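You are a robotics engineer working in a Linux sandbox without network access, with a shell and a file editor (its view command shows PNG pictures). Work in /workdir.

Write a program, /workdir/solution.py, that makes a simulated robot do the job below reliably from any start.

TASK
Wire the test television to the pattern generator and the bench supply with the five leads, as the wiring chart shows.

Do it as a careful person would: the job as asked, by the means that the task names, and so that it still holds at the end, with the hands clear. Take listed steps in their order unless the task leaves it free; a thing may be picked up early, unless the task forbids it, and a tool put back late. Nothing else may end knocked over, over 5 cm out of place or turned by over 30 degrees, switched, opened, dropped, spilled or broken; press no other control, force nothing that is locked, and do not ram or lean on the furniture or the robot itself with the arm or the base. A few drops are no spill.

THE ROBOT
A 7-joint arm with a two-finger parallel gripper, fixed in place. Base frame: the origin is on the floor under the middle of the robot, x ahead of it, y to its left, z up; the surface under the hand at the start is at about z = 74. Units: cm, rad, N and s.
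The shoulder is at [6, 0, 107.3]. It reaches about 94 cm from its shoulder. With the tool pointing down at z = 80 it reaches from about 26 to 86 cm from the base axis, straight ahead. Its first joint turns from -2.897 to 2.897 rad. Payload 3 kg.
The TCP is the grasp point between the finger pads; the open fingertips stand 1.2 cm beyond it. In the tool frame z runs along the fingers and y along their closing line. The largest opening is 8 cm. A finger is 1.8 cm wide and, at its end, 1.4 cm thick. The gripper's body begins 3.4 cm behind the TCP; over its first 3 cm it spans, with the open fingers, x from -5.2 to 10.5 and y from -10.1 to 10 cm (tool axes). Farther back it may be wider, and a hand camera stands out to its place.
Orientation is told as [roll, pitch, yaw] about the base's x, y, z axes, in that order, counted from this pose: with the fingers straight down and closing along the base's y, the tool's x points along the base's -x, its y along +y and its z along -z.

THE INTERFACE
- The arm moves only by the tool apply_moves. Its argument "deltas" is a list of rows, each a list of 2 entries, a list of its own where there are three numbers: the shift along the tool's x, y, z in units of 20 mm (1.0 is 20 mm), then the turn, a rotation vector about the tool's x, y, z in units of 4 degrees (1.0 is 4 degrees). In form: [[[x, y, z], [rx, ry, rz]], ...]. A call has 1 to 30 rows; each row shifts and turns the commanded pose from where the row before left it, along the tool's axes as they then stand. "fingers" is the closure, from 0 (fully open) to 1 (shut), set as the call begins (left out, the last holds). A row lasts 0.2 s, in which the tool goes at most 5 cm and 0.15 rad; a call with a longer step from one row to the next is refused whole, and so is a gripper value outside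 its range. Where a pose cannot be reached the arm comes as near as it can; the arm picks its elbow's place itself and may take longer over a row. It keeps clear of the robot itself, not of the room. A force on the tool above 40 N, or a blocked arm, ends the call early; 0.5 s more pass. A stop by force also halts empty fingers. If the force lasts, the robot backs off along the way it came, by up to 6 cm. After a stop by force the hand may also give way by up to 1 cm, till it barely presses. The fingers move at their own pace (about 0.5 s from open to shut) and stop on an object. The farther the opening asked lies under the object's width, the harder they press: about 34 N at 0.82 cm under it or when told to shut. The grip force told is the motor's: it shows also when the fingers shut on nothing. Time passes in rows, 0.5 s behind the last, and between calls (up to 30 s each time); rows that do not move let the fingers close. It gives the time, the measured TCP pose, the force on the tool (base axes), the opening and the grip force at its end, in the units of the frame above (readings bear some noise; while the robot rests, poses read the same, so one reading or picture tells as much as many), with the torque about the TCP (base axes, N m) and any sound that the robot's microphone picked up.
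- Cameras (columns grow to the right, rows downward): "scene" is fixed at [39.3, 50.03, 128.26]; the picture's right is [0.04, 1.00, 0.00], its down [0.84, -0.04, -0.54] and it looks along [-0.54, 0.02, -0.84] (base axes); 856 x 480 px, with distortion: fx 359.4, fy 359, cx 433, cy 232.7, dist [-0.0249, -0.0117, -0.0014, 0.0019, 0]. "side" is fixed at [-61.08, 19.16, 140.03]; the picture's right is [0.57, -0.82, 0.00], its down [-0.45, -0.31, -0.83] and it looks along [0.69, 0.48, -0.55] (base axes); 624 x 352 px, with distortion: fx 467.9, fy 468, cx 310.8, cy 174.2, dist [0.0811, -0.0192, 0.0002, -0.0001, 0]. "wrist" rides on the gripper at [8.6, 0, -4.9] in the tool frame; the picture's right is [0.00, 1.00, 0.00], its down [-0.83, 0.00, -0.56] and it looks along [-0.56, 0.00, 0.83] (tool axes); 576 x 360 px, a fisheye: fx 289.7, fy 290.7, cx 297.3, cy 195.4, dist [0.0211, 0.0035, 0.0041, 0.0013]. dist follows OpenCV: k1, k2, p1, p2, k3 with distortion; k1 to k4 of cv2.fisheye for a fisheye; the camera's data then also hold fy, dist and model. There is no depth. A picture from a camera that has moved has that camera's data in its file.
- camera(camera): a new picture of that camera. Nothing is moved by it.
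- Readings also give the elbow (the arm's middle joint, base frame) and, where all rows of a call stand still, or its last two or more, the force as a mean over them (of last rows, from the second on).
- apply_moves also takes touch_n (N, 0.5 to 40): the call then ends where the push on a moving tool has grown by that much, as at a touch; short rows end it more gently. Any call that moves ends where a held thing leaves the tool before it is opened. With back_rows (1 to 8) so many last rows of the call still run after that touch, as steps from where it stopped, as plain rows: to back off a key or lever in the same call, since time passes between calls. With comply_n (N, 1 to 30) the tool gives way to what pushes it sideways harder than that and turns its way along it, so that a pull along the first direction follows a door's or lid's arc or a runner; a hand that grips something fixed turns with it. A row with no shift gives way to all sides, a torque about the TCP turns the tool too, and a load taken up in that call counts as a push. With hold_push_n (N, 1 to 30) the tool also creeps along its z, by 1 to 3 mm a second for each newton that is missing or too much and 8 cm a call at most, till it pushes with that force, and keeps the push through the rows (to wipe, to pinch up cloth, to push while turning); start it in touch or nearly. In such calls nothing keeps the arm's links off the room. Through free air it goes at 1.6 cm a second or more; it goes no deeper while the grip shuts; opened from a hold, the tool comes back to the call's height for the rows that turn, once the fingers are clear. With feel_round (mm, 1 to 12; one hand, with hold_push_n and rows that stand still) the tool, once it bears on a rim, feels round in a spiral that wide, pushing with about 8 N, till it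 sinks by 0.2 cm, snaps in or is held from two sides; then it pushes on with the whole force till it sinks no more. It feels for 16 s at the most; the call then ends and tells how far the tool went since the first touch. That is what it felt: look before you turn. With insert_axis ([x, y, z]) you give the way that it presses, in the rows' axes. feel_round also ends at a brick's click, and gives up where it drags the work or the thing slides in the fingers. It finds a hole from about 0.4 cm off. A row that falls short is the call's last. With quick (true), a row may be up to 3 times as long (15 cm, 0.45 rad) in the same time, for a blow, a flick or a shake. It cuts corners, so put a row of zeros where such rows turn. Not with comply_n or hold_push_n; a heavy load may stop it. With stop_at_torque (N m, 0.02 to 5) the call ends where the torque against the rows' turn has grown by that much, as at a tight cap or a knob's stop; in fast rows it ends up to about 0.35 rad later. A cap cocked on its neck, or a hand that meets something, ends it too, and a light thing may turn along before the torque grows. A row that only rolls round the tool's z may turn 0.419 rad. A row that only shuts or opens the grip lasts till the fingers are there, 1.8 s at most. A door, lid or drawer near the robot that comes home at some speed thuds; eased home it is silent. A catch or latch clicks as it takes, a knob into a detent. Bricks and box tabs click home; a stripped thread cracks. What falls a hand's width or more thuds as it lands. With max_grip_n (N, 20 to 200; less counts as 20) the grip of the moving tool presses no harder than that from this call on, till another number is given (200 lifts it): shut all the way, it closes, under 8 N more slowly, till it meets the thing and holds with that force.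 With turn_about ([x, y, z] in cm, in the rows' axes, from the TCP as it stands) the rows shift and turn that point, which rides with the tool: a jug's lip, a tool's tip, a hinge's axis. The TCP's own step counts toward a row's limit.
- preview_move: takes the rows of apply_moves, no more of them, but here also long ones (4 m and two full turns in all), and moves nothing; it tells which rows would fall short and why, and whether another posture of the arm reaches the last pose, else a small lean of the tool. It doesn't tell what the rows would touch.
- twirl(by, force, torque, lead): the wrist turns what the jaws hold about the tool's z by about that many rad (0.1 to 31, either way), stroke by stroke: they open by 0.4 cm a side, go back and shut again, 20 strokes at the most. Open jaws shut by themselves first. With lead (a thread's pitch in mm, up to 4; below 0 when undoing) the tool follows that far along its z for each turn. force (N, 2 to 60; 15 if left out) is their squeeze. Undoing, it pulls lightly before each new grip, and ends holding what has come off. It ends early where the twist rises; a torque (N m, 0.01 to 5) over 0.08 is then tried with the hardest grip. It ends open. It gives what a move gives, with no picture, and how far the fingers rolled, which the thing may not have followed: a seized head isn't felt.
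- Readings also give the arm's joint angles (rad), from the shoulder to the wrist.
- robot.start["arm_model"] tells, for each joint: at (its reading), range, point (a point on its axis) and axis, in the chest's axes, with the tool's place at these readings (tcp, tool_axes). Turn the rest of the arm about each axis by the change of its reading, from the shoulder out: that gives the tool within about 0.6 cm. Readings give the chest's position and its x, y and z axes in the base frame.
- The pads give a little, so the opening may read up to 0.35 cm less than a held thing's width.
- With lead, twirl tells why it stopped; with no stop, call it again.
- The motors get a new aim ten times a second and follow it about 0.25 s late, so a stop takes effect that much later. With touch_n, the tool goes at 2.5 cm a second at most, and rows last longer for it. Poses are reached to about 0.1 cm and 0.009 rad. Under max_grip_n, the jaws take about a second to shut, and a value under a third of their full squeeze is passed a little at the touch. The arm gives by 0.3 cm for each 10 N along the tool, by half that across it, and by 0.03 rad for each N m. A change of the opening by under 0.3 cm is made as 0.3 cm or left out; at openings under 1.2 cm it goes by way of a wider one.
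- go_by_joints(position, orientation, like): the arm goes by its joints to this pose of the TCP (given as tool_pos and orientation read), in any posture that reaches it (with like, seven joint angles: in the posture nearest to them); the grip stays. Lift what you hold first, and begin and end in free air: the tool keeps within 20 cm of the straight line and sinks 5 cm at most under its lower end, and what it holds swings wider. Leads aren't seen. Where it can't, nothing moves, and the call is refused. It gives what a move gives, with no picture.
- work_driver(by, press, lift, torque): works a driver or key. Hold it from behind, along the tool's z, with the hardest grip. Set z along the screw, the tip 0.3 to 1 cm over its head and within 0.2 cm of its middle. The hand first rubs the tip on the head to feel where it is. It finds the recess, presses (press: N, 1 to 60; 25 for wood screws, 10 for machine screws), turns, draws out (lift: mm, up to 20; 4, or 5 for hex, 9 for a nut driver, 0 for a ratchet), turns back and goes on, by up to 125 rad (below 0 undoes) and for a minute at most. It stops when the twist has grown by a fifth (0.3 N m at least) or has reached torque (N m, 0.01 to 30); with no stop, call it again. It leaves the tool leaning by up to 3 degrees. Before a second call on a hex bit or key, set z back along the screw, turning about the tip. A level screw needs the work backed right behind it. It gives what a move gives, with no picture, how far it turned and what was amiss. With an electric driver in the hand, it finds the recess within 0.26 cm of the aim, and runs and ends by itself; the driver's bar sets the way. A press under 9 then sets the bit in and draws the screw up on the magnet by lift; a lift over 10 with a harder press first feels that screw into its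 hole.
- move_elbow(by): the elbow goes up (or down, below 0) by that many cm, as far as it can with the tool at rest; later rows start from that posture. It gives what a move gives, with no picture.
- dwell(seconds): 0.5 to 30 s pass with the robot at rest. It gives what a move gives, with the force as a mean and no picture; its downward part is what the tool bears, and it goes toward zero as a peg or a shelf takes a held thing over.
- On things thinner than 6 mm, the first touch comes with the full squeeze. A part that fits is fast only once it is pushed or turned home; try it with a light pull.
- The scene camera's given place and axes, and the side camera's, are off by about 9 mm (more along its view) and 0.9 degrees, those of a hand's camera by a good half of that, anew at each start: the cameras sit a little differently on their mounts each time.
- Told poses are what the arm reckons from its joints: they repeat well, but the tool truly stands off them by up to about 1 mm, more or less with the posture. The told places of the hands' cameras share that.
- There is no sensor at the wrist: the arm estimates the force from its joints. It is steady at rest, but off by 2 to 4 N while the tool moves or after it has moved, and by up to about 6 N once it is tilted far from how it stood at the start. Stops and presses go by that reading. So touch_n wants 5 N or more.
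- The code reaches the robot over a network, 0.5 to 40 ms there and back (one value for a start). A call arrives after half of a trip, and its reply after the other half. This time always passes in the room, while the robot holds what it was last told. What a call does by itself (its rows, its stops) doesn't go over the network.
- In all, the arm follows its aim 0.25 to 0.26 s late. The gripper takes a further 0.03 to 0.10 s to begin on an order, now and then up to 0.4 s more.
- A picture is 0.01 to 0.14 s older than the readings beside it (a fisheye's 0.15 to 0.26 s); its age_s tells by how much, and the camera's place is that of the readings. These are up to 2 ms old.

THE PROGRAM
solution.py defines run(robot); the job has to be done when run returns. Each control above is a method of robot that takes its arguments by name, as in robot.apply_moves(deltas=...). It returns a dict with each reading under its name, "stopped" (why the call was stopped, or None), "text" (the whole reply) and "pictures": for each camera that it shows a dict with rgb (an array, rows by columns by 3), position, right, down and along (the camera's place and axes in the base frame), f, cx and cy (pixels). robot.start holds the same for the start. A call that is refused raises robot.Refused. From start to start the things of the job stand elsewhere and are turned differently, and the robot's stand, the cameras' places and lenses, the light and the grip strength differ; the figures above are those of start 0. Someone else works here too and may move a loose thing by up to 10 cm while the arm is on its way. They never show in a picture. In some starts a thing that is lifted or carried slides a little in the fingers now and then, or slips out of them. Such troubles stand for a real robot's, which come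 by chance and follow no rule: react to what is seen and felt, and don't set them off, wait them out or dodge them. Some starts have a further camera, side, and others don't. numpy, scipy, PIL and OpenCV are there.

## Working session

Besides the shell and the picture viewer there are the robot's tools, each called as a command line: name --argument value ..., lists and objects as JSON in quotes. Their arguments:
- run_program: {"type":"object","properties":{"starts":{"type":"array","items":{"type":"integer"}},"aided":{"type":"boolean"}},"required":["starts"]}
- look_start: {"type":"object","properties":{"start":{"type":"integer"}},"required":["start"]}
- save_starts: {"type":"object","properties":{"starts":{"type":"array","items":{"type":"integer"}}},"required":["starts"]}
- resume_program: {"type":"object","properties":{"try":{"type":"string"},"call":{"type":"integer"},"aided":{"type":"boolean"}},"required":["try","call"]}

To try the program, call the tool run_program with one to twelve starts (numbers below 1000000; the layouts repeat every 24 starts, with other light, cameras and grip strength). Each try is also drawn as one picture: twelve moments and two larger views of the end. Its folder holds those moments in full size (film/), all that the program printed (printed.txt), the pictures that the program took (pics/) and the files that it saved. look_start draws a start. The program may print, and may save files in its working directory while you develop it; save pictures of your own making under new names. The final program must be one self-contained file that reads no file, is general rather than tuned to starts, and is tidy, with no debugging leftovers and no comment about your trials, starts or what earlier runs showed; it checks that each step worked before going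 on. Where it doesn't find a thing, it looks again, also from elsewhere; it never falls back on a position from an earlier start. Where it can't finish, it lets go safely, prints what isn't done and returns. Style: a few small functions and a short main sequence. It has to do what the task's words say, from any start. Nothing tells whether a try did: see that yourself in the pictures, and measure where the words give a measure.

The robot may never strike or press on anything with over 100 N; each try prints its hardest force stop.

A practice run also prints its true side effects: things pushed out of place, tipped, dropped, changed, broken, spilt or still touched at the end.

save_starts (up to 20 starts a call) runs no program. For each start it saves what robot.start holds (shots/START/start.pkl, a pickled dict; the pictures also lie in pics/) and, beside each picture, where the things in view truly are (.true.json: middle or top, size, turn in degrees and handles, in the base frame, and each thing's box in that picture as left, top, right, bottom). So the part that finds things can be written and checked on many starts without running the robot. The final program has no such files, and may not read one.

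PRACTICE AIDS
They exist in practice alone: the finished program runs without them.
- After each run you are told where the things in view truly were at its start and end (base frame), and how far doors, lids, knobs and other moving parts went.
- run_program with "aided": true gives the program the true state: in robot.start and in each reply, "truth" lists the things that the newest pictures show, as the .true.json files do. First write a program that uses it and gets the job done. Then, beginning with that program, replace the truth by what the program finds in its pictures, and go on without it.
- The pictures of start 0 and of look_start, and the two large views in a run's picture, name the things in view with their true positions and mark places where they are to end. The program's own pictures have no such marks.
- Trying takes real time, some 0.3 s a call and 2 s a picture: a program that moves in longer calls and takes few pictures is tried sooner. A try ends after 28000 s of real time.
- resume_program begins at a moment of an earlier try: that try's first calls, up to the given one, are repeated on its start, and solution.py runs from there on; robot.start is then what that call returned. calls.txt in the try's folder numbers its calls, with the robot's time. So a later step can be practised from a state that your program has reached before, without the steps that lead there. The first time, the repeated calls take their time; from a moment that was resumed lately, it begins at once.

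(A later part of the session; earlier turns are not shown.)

run_program --starts '[180,181,182,183,184,185,186,187,188,189,190,191]'

```text
start 180: the program ran to its end; ended at 600 s after 355 calls; force stops 0; side effects: none; picture: runs/066_start180/film.png
truly, at the start (base frame, cm): blue power lead middle [58.6, -4.7, 74.3]; blue power plug middle [56.0, 20.7, 74.6], turned 6.0 degrees; blue power plug middle [61.5, -30.0, 74.6], turned -174.0 degrees; black digital lead middle [67.7, -2.7, 74.3]; black digital plug middle [66.9, 22.7, 74.6], turned 2.0 degrees; black digital plug middle [68.5, -28.2, 74.6], turned -178.0 degrees; yellow video lead middle [50.5, -1.2, 74.3]; yellow video plug middle [49.5, 24.3, 74.6], turned 14.0 degrees; yellow video plug middle [51.6, -26.7, 74.6], turned -169.0 degrees; white audio lead middle [65.6, -16.7, 74.3]; white audio plug middle [64.0, 8.9, 74.6], turned 4.0 degrees; white audio plug middle [67.4, -42.3, 74.6], turned -176.0 degrees; red audio lead middle [49.8, -3.6, 74.4]; red audio plug middle [46.1, 21.3, 74.6], turned -2.0 degrees; red audio plug middle [55.7, -28.4, 74.6], turned -170.0 degrees
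truly, at the end (base frame, cm): blue power lead middle [61.0, -1.1, 76.1]; blue power plug middle [71.7, 14.4, 78.5], turned -90.0 degrees; blue power plug middle [71.7, -16.4, 78.5], turned -90.0 degrees; black digital lead middle [61.0, -9.2, 76.0]; black digital plug middle [71.6, 6.9, 78.5], turned -90.0 degrees; black digital plug middle [71.6, -23.8, 78.6], turned -90.0 degrees; yellow video lead middle [60.2, -12.7, 76.0]; yellow video plug middle [71.9, -0.5, 78.5], turned -90.0 degrees; yellow video plug middle [71.9, -27.5, 78.5], turned -90.0 degrees; white audio lead middle [60.0, -17.3, 76.0]; white audio plug middle [71.9, -4.2, 78.5], turned 90.0 degrees; white audio plug middle [71.9, -31.2, 78.5], turned 90.0 degrees; red audio lead middle [60.3, -20.0, 76.2]; red audio plug middle [71.9, -7.9, 78.5], turned -90.0 degrees; red audio plug middle [71.9, -34.9, 78.5], turned -90.0 degrees

start 181: the program ran to its end; ended at 824 s after 468 calls; force stops 0; side effects: none; picture: runs/066_start181/film.png
truly, at the start (base frame, cm): blue power lead middle [50.3, 41.7, 74.3]; blue power plug middle [31.9, 59.4, 74.6], turned 46.0 degrees; blue power plug middle [68.7, 24.2, 74.6], turned -134.0 degrees; black digital lead middle [52.9, 47.0, 74.3]; black digital plug middle [33.7, 63.7, 74.6], turned 49.0 degrees; black digital plug middle [72.1, 30.3, 74.6], turned -131.0 degrees; yellow video lead middle [37.3, 39.9, 74.3]; yellow video plug middle [17.4, 56.2, 74.6], turned 51.0 degrees; yellow video plug middle [57.0, 23.5, 74.6], turned -131.0 degrees; white audio lead middle [63.1, 45.0, 74.3]; white audio plug middle [44.5, 62.7, 74.6], turned 47.0 degrees; white audio plug middle [81.9, 27.4, 74.6], turned -133.0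 degrees; red audio lead middle [45.4, 37.5, 74.3]; red audio plug middle [28.0, 56.4, 74.6], turned 43.0 degrees; red audio plug middle [63.0, 18.7, 74.6], turned -138.0 degrees
truly, at the end (base frame, cm): blue power lead middle [45.1, 49.3, 76.0]; blue power plug middle [40.5, 67.9, 78.6], turned -44.0 degrees; blue power plug middle [62.3, 46.1, 78.5], turned -45.0 degrees; black digital lead middle [52.2, 44.5, 76.6]; black digital plug middle [45.8, 62.6, 78.6], turned -45.0 degrees; black digital plug middle [67.5, 40.9, 78.5], turned -45.0 degrees; yellow video lead middle [51.6, 40.9, 75.9]; yellow video plug middle [51.2, 57.6, 78.5], turned -45.0 degrees; yellow video plug middle [70.3, 38.5, 78.5], turned -45.0 degrees; white audio lead middle [55.5, 40.2, 76.2]; white audio plug middle [53.8, 54.9, 78.5], turned 135.0 degrees; white audio plug middle [72.9, 35.8, 78.5], turned 135.0 degrees; red audio lead middle [57.7, 34.4, 76.0]; red audio plug middle [56.4, 52.3, 78.5], turned -45.0 degrees; red audio plug middle [75.5, 33.2, 78.5], turned -45.0 degrees

start 182: the program ran to its end; ended at 684 s after 409 calls; force stops 0; side effects: none; picture: runs/066_start182/film.png
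truly, at the start (base frame, cm): blue power lead middle [60.5, -7.4, 74.3]; blue power plug middle [59.5, 18.0, 74.6], turned 3.0 degrees; blue power plug middle [61.8, -32.9, 74.6], turned -177.0 degrees; black digital lead middle [67.5, -8.8, 74.3]; black digital plug middle [66.7, 16.6, 74.6], turned 2.0 degrees; black digital plug middle [68.2, -34.3, 74.6], turned -178.0 degrees; yellow video lead middle [52.0, -3.7, 74.3]; yellow video plug middle [50.1, 21.9, 74.6], turned 4.0 degrees; yellow video plug middle [53.8, -29.4, 74.6], turned -176.0 degrees; white audio lead middle [64.2, -18.2, 74.3]; white audio plug middle [64.3, 7.5, 74.6], turned 0.0 degrees; white audio plug middle [64.3, -43.9, 74.6], turned 180.0 degrees; red audio lead middle [51.1, -13.0, 74.3]; red audio plug middle [48.8, 12.6, 74.6], turned 5.0 degrees; red audio plug middle [53.6, -38.5, 74.6], turned -175.0 degrees; white spacer middle [54.7, 23.1, 74.6], turned 90.0 degrees
truly, at the end (base frame, cm): blue power lead middle [61.0, -6.2, 76.0]; blue power plug middle [71.7, 9.3, 78.5], turned -90.0 degrees; blue power plug middle [71.7, -21.4, 78.5], turned -90.0 degrees; black digital lead middle [61.2, -13.0, 75.9]; black digital plug middle [71.6, 1.9, 78.5], turned -90.0 degrees; black digital plug middle [71.6, -28.8, 78.6], turned -90.0 degrees; yellow video lead middle [60.1, -18.0, 76.1]; yellow video plug middle [71.9, -5.5, 78.5], turned -90.0 degrees; yellow video plug middle [71.9, -32.5, 78.5], turned -90.0 degrees; white audio lead middle [60.2, -22.4, 75.8]; white audio plug middle [71.9, -9.2, 78.5], turned -90.0 degrees; white audio plug middle [71.9, -36.2, 78.5], turned -90.0 degrees; red audio lead middle [60.1, -26.1, 76.1]; red audio plug middle [71.9,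 -12.9, 78.5], turned -90.0 degrees; red audio plug middle [71.9, -39.9, 78.5], turned -90.0 degrees

start 183: the program ran to its end; ended at 672 s after 384 calls; force stops 0; side effects: none; picture: runs/066_start183/film.png
truly, at the start (base frame, cm): blue power lead middle [58.4, -11.7, 74.3]; blue power plug middle [58.1, 13.8, 74.6], turned 1.0 degrees; blue power plug middle [59.0, -37.1, 74.6], turned -179.0 degrees; black digital lead middle [67.7, -17.6, 74.3]; black digital plug middle [68.1, 7.9, 74.6], turned -1.0 degrees; black digital plug middle [67.3, -43.0, 74.6], turned 179.0 degrees; yellow video lead middle [48.0, -12.1, 74.3]; yellow video plug middle [45.4, 13.5, 74.6], turned 6.0 degrees; yellow video plug middle [50.5, -37.6, 74.6], turned -174.0 degrees; white audio lead middle [63.4, -17.0, 74.3]; white audio plug middle [63.3, 8.7, 74.6], turned 0.0 degrees; white audio plug middle [63.7, -42.7, 74.6], turned -180.0 degrees; red audio lead middle [55.1, -20.0, 74.3]; red audio plug middle [56.6, 5.6, 74.6], turned -3.0 degrees; red audio plug middle [53.8, -45.7, 74.6], turned 177.0 degrees
truly, at the end (base frame, cm): blue power lead middle [61.3, -7.0, 76.4]; blue power plug middle [71.7, 9.4, 78.5], turned -90.0 degrees; blue power plug middle [71.7, -21.4, 78.5], turned -90.0 degrees; black digital lead middle [61.0, -14.6, 76.1]; black digital plug middle [71.6, 1.9, 78.5], turned -90.0 degrees; black digital plug middle [71.6, -28.8, 78.5], turned -90.0 degrees; yellow video lead middle [60.0, -18.5, 76.1]; yellow video plug middle [71.9, -5.5, 78.5], turned -90.0 degrees; yellow video plug middle [71.9, -32.5, 78.5], turned -90.0 degrees; white audio lead middle [60.5, -22.4, 75.9]; white audio plug middle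 [71.9, -9.2, 78.5], turned -90.0 degrees; white audio plug middle [71.9, -36.2, 78.5], turned -90.0 degrees; red audio lead middle [60.3, -25.5, 76.0]; red audio plug middle [71.9, -12.9, 78.5], turned -90.0 degrees; red audio plug middle [71.9, -39.9, 78.5], turned -90.0 degrees

start 184: the program ran to its end; ended at 806 s after 418 calls; force stops 0; side effects: none; picture: runs/066_start184/film.png
truly, at the start (base frame, cm): blue power lead middle [59.9, -8.6, 74.3]; blue power plug middle [59.7, 16.9, 74.6], turned 1.0 degrees; blue power plug middle [60.4, -34.0, 74.6], turned -179.0 degrees; black digital lead middle [66.5, -5.0, 74.3]; black digital plug middle [66.2, 20.5, 74.6], turned 1.0 degrees; black digital plug middle [66.9, -30.4, 74.6], turned -179.0 degrees; yellow video lead middle [48.3, -5.9, 74.3]; yellow video plug middle [47.4, 19.8, 74.6], turned 2.0 degrees; yellow video plug middle [49.2, -31.5, 74.6], turned -178.0 degrees; white audio lead middle [70.4, -20.9, 74.3]; white audio plug middle [70.0, 4.8, 74.6], turned 1.0 degrees; white audio plug middle [71.1, -46.6, 74.6], turned -179.0 degrees; red audio lead middle [54.7, -11.9, 74.3]; red audio plug middle [54.0, 13.8, 74.6], turned 2.0 degrees; red audio plug middle [55.6, -37.6, 74.6], turned -178.0 degrees
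truly, at the end (base frame, cm): blue power lead middle [61.3, -1.2, 75.9]; blue power plug middle [71.7, 14.4, 78.5], turned -91.0 degrees; blue power plug middle [71.7, -16.4, 78.5], turned -90.0 degrees; black digital lead middle [61.4, -7.4, 76.0]; black digital plug middle [71.6, 6.9, 78.6], turned -90.0 degrees; black digital plug middle [71.6, -23.8, 78.5], turned -90.0 degrees; yellow video lead middle [60.0, -14.9, 75.9]; yellow video plug middle [71.9, -0.5, 78.5], turned -90.0 degrees; yellow video plug middle [71.9, -27.5, 78.5], turned -90.0 degrees; white audio lead middle [65.1, -17.0, 75.7]; white audio plug middle [71.9, -4.2, 78.5], turned 89.0 degrees; white audio plug middle [71.9, -31.2, 78.5], turned 90.0 degrees; red audio lead middle [60.2, -20.8, 76.0]; red audio plug middle [71.9, -7.9, 78.5], turned -90.0 degrees; red audio plug middle [71.9, -34.9, 78.5], turned -90.0 degrees

start 185: the program ran to its end; ended at 648 s after 356 calls; force stops 1, the hardest at 40 N; side effects: none; picture: runs/066_start185/film.png
truly, at the start (base frame, cm): blue power lead middle [60.6, -8.0, 74.3]; blue power plug middle [60.3, 17.5, 74.6], turned 1.0 degrees; blue power plug middle [61.1, -33.4, 74.6], turned -179.0 degrees; black digital lead middle [68.3, -14.1, 74.3]; black digital plug middle [69.0, 11.3, 74.6], turned -1.0 degrees; black digital plug middle [67.6, -39.6, 74.6], turned 178.0 degrees; yellow video lead middle [50.9, -13.7, 74.3]; yellow video plug middle [52.8, 11.9, 74.6], turned -4.0 degrees; yellow video plug middle [49.0, -39.3, 74.6], turned 176.0 degrees; white audio lead middle [70.1, -24.7, 74.3]; white audio plug middle [69.9, 1.0, 74.6], turned 2.0 degrees; white audio plug middle [70.5, -50.4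, 74.6], turned -179.0 degrees; red audio lead middle [56.1, -18.1, 74.3]; red audio plug middle [57.3, 7.6, 74.6], turned -2.0 degrees; red audio plug middle [55.2, -43.8, 74.6], turned 178.0 degrees
truly, at the end (base frame, cm): blue power lead middle [61.0, -6.2, 76.0]; blue power plug middle [71.7, 9.4, 78.6], turned -91.0 degrees; blue power plug middle [71.7, -21.4, 78.5], turned -90.0 degrees; black digital lead middle [61.0, -13.9, 76.0]; black digital plug middle [71.6, 1.9, 78.5], turned -90.0 degrees; black digital plug middle [71.6, -28.8, 78.5], turned -90.0 degrees; yellow video lead middle [59.9, -18.8, 76.1]; yellow video plug middle [71.9, -5.5, 78.5], turned -90.0 degrees; yellow video plug middle [71.9, -32.5, 78.5], turned -90.0 degrees; white audio lead middle [60.5, -24.4, 76.2]; white audio plug middle [71.9, -9.2, 78.5], turned 90.0 degrees; white audio plug middle [71.9, -36.2, 78.5], turned 91.0 degrees; red audio lead middle [60.0, -26.4, 76.0]; red audio plug middle [71.9, -12.9, 78.5], turned -90.0 degrees; red audio plug middle [71.9, -39.9, 78.5], turned -90.0 degrees

start 186: the program ran to its end; ended at 752 s after 435 calls; force stops 0; side effects: none; picture: runs/066_start186/film.png
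truly, at the start (base frame, cm): blue power lead middle [61.1, -16.0, 74.3]; blue power plug middle [61.8, 9.4, 74.6], turned -1.0 degrees; blue power plug middle [60.6, -41.5, 74.6], turned 179.0 degrees; black digital lead middle [67.0, -12.9, 74.3]; black digital plug middle [66.8, 12.6, 74.6], turned 1.0 degrees; black digital plug middle [67.3, -38.3, 74.6], turned -179.0 degrees; yellow video lead middle [51.1, -15.6, 74.3]; yellow video plug middle [50.9, 9.8, 74.7], turned 0.0 degrees; yellow video plug middle [48.8, -40.7, 74.7], turned -173.0 degrees; white audio lead middle [64.2, -23.2, 74.3]; white audio plug middle [64.3, 2.5, 74.6], turned 0.0 degrees; white audio plug middle [64.3, -48.9, 74.6], turned 180.0 degrees; red audio lead middle [50.2, -20.2, 74.4]; red audio plug middle [42.4, 4.2, 74.6], turned 15.0 degrees; red audio plug middle [56.2, -44.9, 74.6], turned -171.0 degrees
truly, at the end (base frame, cm): blue power lead middle [61.1, -11.4, 75.9]; blue power plug middle [71.6, 4.4, 78.4], turned -91.0 degrees; blue power plug middle [71.7, -26.4, 78.5], turned -90.0 degrees; black digital lead middle [61.1, -19.5, 76.2]; black digital plug middle [71.6, -3.1, 78.6], turned -90.0 degrees; black digital plug middle [71.6, -33.8, 78.5], turned -90.0 degrees; yellow video lead middle [60.0, -23.4, 76.0]; yellow video plug middle [71.9, -10.5, 78.5], turned -90.0 degrees; yellow video plug middle [71.9, -37.5, 78.5], turned -90.0 degrees; white audio lead middle [60.6, -28.5, 75.8]; white audio plug middle [71.9, -14.2, 78.5], turned -90.0 degrees; white audio plug middle [71.9, -41.2, 78.5], turned -90.0 degrees; red audio lead middle [60.2, -30.6, 76.1]; red audio plug middle [71.9, -17.9, 78.5], turned -90.0 degrees; red audio plug middle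 [71.9, -44.9, 78.5], turned -90.0 degrees

start 187: the program ran to its end; ended at 782 s after 464 calls; force stops 0; side effects: none; picture: runs/066_start187/film.png
truly, at the start (base frame, cm): blue power lead middle [52.2, 40.3, 74.3]; blue power plug middle [33.5, 57.7, 74.6], turned 47.0 degrees; blue power plug middle [71.0, 23.2, 74.6], turned -133.0 degrees; black digital lead middle [58.3, 44.4, 74.3]; black digital plug middle [41.2, 63.2, 74.6], turned 42.0 degrees; black digital plug middle [75.4, 25.5, 74.6], turned -138.0 degrees; yellow video lead middle [45.7, 29.1, 74.3]; yellow video plug middle [25.5, 45.0, 74.6], turned 52.0 degrees; yellow video plug middle [65.9, 13.2, 74.6], turned -128.0 degrees; white audio lead middle [65.7, 32.7, 74.3]; white audio plug middle [48.6, 51.9, 74.6], turned 42.0 degrees; white audio plug middle [83.0, 13.7, 74.6], turned -138.0 degrees; red audio lead middle [52.7, 33.1, 74.3]; red audio plug middle [33.4, 50.1, 74.6], turned 49.0 degrees; red audio plug middle [72.2, 16.4, 74.6], turned -131.0 degrees
truly, at the end (base frame, cm): blue power lead middle [51.1, 42.1, 76.1]; blue power plug middle [47.6, 60.8, 78.6], turned -44.0 degrees; blue power plug middle [69.3, 39.1, 78.5], turned -45.0 degrees; black digital lead middle [56.8, 40.1, 75.9]; black digital plug middle [52.8, 55.6, 78.5], turned -46.0 degrees; black digital plug middle [74.5, 33.8, 78.5], turned -45.0 degrees; yellow video lead middle [59.0, 32.9, 76.1]; yellow video plug middle [58.3, 50.5, 78.5], turned -45.0 degrees; yellow video plug middle [77.4, 31.4, 78.5], turned -45.0 degrees; white audio lead middle [64.3, 30.6, 75.6]; white audio plug middle [60.9, 47.9, 78.5], turned -46.0 degrees; white audio plug middle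 [80.0, 28.7, 78.5], turned -44.0 degrees; red audio lead middle [63.6, 30.1, 76.3]; red audio plug middle [63.5, 45.3, 78.5], turned -45.0 degrees; red audio plug middle [82.6, 26.1, 78.5], turned -45.0 degrees

start 188: the program ran to its end; ended at 741 s after 418 calls; force stops 0; side effects: none; picture: runs/066_start188/film.png
truly, at the start (base frame, cm): blue power lead middle [61.6, -0.5, 74.3]; blue power plug middle [62.5, 25.0, 74.6], turned -2.0 degrees; blue power plug middle [61.0, -25.9, 74.6], turned 178.0 degrees; black digital lead middle [68.3, -2.7, 74.3]; black digital plug middle [67.8, 22.8, 74.6], turned 1.0 degrees; black digital plug middle [68.8, -28.1, 74.6], turned -179.0 degrees; yellow video lead middle [47.9, 6.1, 74.3]; yellow video plug middle [45.2, 31.6, 74.6], turned 6.0 degrees; yellow video plug middle [50.5, -19.5, 74.6], turned -174.0 degrees; white audio lead middle [64.2, -8.2, 74.3]; white audio plug middle [64.3, 17.5, 74.6], turned 0.0 degrees; white audio plug middle [64.3, -33.9, 74.6], turned 180.0 degrees; red audio lead middle [51.8, -3.3, 74.3]; red audio plug middle [48.2, 22.2, 74.6], turned 8.0 degrees; red audio plug middle [55.7, -28.7, 74.6], turned -172.0 degrees; white spacer middle [54.7, 33.1, 74.6], turned 90.0 degrees
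truly, at the end (base frame, cm): blue power lead middle [61.1, 3.6, 76.1]; blue power plug middle [71.7, 19.3, 78.5], turned -90.0 degrees; blue power plug middle [71.7, -11.4, 78.5], turned -90.0 degrees; black digital lead middle [61.4, -4.4, 75.8]; black digital plug middle [71.6, 11.9, 78.5], turned -90.0 degrees; black digital plug middle [71.6, -18.8, 78.5], turned -90.0 degrees; yellow video lead middle [60.2, -8.3, 76.0]; yellow video plug middle [71.9, 4.5, 78.5], turned -90.0 degrees; yellow video plug middle [71.9, -22.5, 78.5], turned -90.0 degrees; white audio lead middle [61.0, -10.5, 75.9]; white audio plug middle [71.9, 0.8, 78.5], turned -90.0 degrees; white audio plug middle [71.9, -26.2, 78.5], turned -90.0 degrees; red audio lead middle [60.4, -15.3, 76.0]; red audio plug middle [71.9, -2.9, 78.5], turned -90.0 degrees; red audio plug middle [71.9, -29.9, 78.5], turned -90.0 degrees

start 189: the program ran to its end; ended at 657 s after 369 calls; force stops 0; side effects: none; picture: runs/066_start189/film.png
truly, at the start (base frame, cm): blue power lead middle [56.1, 36.3, 74.3]; blue power plug middle [38.6, 54.8, 74.6], turned 44.0 degrees; blue power plug middle [73.8, 18.0, 74.6], turned -136.0 degrees; black digital lead middle [53.7, 50.0, 74.3]; black digital plug middle [34.6, 66.7, 74.6], turned 47.0 degrees; black digital plug middle [73.2, 33.5, 74.7], turned -134.0 degrees; yellow video lead middle [41.3, 36.9, 74.3]; yellow video plug middle [23.9, 55.8, 74.6], turned 43.0 degrees; yellow video plug middle [58.7, 18.0, 74.6], turned -137.0 degrees; white audio lead middle [66.9, 37.9, 74.3]; white audio plug middle [49.8, 57.0, 74.6], turned 42.0 degrees; white audio plug middle [84.2, 18.8, 74.6], turned -138.0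 degrees; red audio lead middle [46.1, 40.0, 74.3]; red audio plug middle [27.8, 58.0, 74.6], turned 46.0 degrees; red audio plug middle [64.6, 22.2, 74.6], turned -134.0 degrees; white spacer middle [22.3, 62.1, 74.6], turned 135.0 degrees
truly, at the end (base frame, cm): blue power lead middle [51.3, 44.9, 76.0]; blue power plug middle [44.1, 64.4, 78.5], turned -45.0 degrees; blue power plug middle [65.8, 42.6, 78.5], turned -44.0 degrees; black digital lead middle [51.8, 41.8, 75.9]; black digital plug middle [49.3, 59.1, 78.6], turned -45.0 degrees; black digital plug middle [71.0, 37.3, 78.5], turned -46.0 degrees; yellow video lead middle [55.2, 37.6, 76.0]; yellow video plug middle [54.7, 54.0, 78.5], turned -45.0 degrees; yellow video plug middle [73.8, 34.9, 78.5], turned -45.0 degrees; white audio lead middle [57.9, 35.3, 75.8]; white audio plug middle [57.3, 51.4, 78.5], turned -45.0 degrees; white audio plug middle [76.4, 32.3, 78.5], turned -45.0 degrees; red audio lead middle [60.3, 32.3, 76.0]; red audio plug middle [60.0, 48.8, 78.5], turned -45.0 degrees; red audio plug middle [79.0, 29.7, 78.5], turned -45.0 degrees

start 190: the program ran to its end; ended at 824 s after 487 calls; force stops 0; side effects: none; picture: runs/066_start190/film.png
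truly, at the start (base frame, cm): blue power lead middle [59.6, -5.6, 74.4]; blue power plug middle [57.8, 19.6, 74.6], turned 1.0 degrees; blue power plug middle [68.5, -27.6, 75.3], turned -132.0 degrees; black digital lead middle [67.0, -6.5, 74.3]; black digital plug middle [65.0, 18.8, 74.6], turned 5.0 degrees; black digital plug middle [69.1, -31.9, 74.7], turned -176.0 degrees; yellow video lead middle [48.0, -8.0, 74.3]; yellow video plug middle [46.1, 17.6, 74.6], turned 4.0 degrees; yellow video plug middle [49.9, -33.6, 74.6], turned -176.0 degrees; white audio lead middle [65.7, -18.9, 74.3]; white audio plug middle [63.4, 6.7, 74.6], turned 5.0 degrees; white audio plug middle [68.3, -44.5, 74.6], turned -175.0 degrees; red audio lead middle [58.1, -15.4, 74.4]; red audio plug middle [56.2, 9.9, 74.6], turned -2.0 degrees; red audio plug middle [59.5, -40.7, 74.6], turned -177.0 degrees
truly, at the end (base frame, cm): blue power lead middle [61.3, -2.2, 76.0]; blue power plug middle [71.7, 14.3, 78.5], turned -89.0 degrees; blue power plug middle [71.7, -16.4, 78.5], turned -91.0 degrees; black digital lead middle [61.2, -7.2, 75.8]; black digital plug middle [71.6, 6.9, 78.5], turned -91.0 degrees; black digital plug middle [71.6, -23.8, 78.6], turned -90.0 degrees; yellow video lead middle [60.1, -15.3, 76.1]; yellow video plug middle [71.9, -0.5, 78.5], turned -90.0 degrees; yellow video plug middle [71.9, -27.5, 78.5], turned -90.0 degrees; white audio lead middle [60.7, -16.7, 76.0]; white audio plug middle [71.9, -4.2, 78.5], turned 90.0 degrees; white audio plug middle [71.9, -31.2, 78.5], turned 91.0 degrees; red audio lead middle [62.5, -18.2, 76.6]; red audio plug middle [71.9, -7.9, 78.5], turned -90.0 degrees; red audio plug middle [71.9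, -34.9, 78.5], turned -91.0 degrees

start 191: the program ran to its end; ended at 606 s after 349 calls; force stops 0; side effects: none; picture: runs/066_start191/film.png
truly, at the start (base frame, cm): blue power lead middle [52.5, 40.4, 74.3]; blue power plug middle [35.1, 59.0, 74.6], turned 43.0 degrees; blue power plug middle [70.1, 22.0, 74.6], turned -137.0 degrees; black digital lead middle [63.6, 41.3, 74.3]; black digital plug middle [44.0, 57.6, 74.6], turned 50.0 degrees; black digital plug middle [83.1, 25.0, 74.6], turned -130.0 degrees; yellow video lead middle [46.9, 31.8, 74.3]; yellow video plug middle [33.3, 53.7, 74.6], turned 31.0 degrees; yellow video plug middle [60.3, 9.9, 74.6], turned -147.0 degrees; white audio lead middle [64.6, 33.7, 74.3]; white audio plug middle [45.5, 51.0, 74.6], turned 48.0 degrees; white audio plug middle [83.8, 16.7, 74.6], turned -132.0 degrees; red audio lead middle [46.0, 29.9, 74.4]; red audio plug middle [28.0, 48.1, 74.6], turned 44.0 degrees; red audio plug middle [64.6, 12.2, 74.6], turned -136.0 degrees; white spacer middle [25.9, 58.5, 74.6], turned 135.0 degrees
truly, at the end (base frame, cm): blue power lead middle [52.6, 41.5, 76.2]; blue power plug middle [47.6, 60.8, 78.5], turned -45.0 degrees; blue power plug middle [69.4, 39.1, 78.5], turned -45.0 degrees; black digital lead middle [58.3, 38.6, 75.7]; black digital plug middle [52.8, 55.6, 78.5], turned -45.0 degrees; black digital plug middle [74.6, 33.8, 78.5], turned -45.0 degrees; yellow video lead middle [59.6, 32.8, 76.0]; yellow video plug middle [58.3, 50.5, 78.5], turned -45.0 degrees; yellow video plug middle [77.4, 31.4, 78.5], turned -45.0 degrees; white audio lead middle [63.2, 30.2, 75.9]; white audio plug middle [60.9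, 47.9, 78.5], turned 135.0 degrees; white audio plug middle [80.0, 28.8, 78.5], turned 135.0 degrees; red audio lead middle [63.5, 29.6, 76.2]; red audio plug middle [63.5, 45.3, 78.5], turned -45.0 degrees; red audio plug middle [82.6, 26.2, 78.5], turned -45.0 degrees
```

View /workdir/runs/066_start185/film.png

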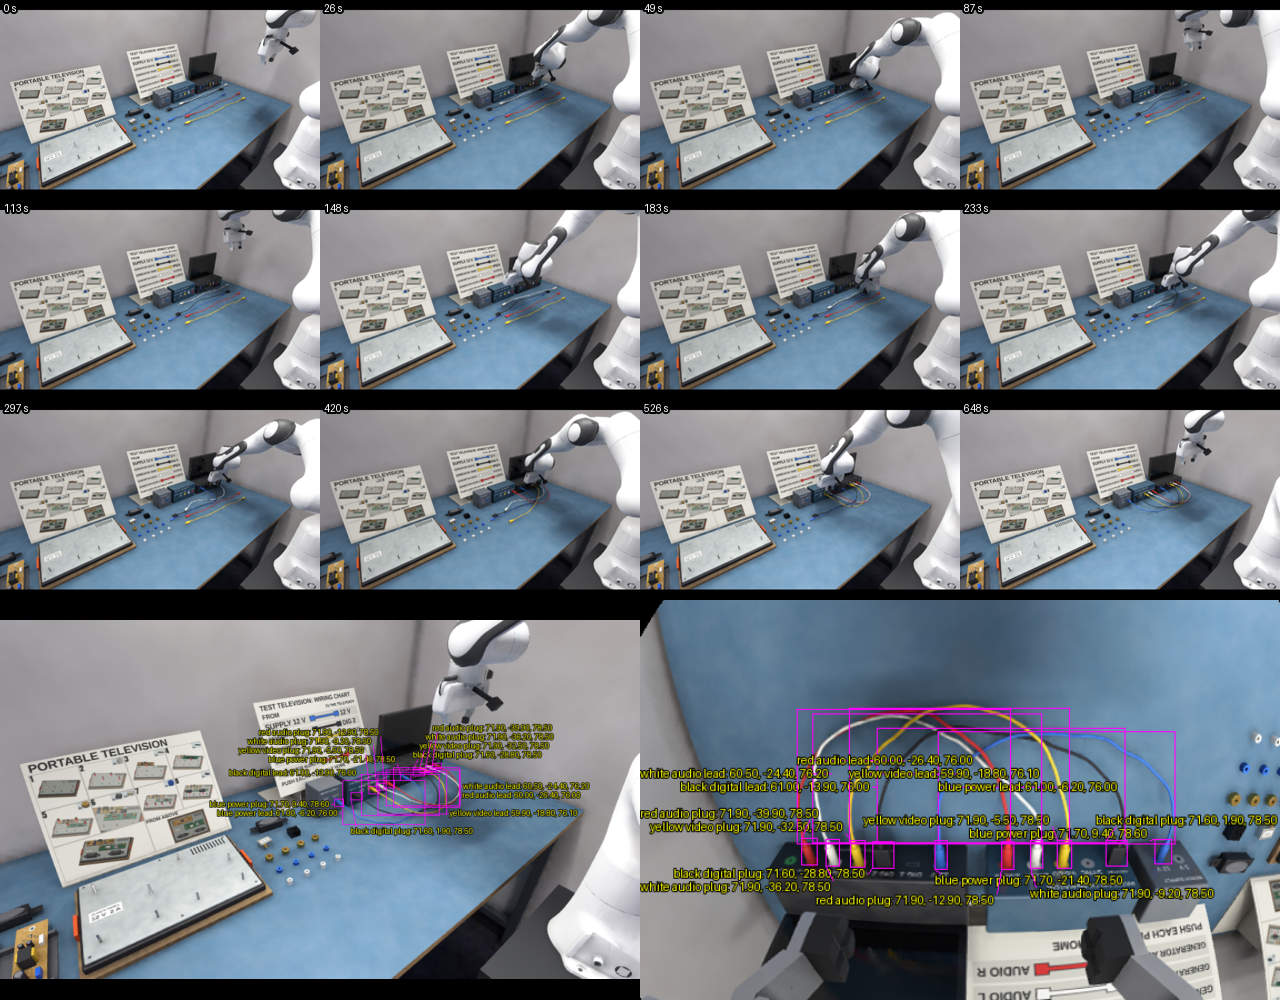

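```bash
cd /workdir; cmp solution.py v/final_066.py; cat runs/066_*/printed.txt | head
```

```text
(no output)
```

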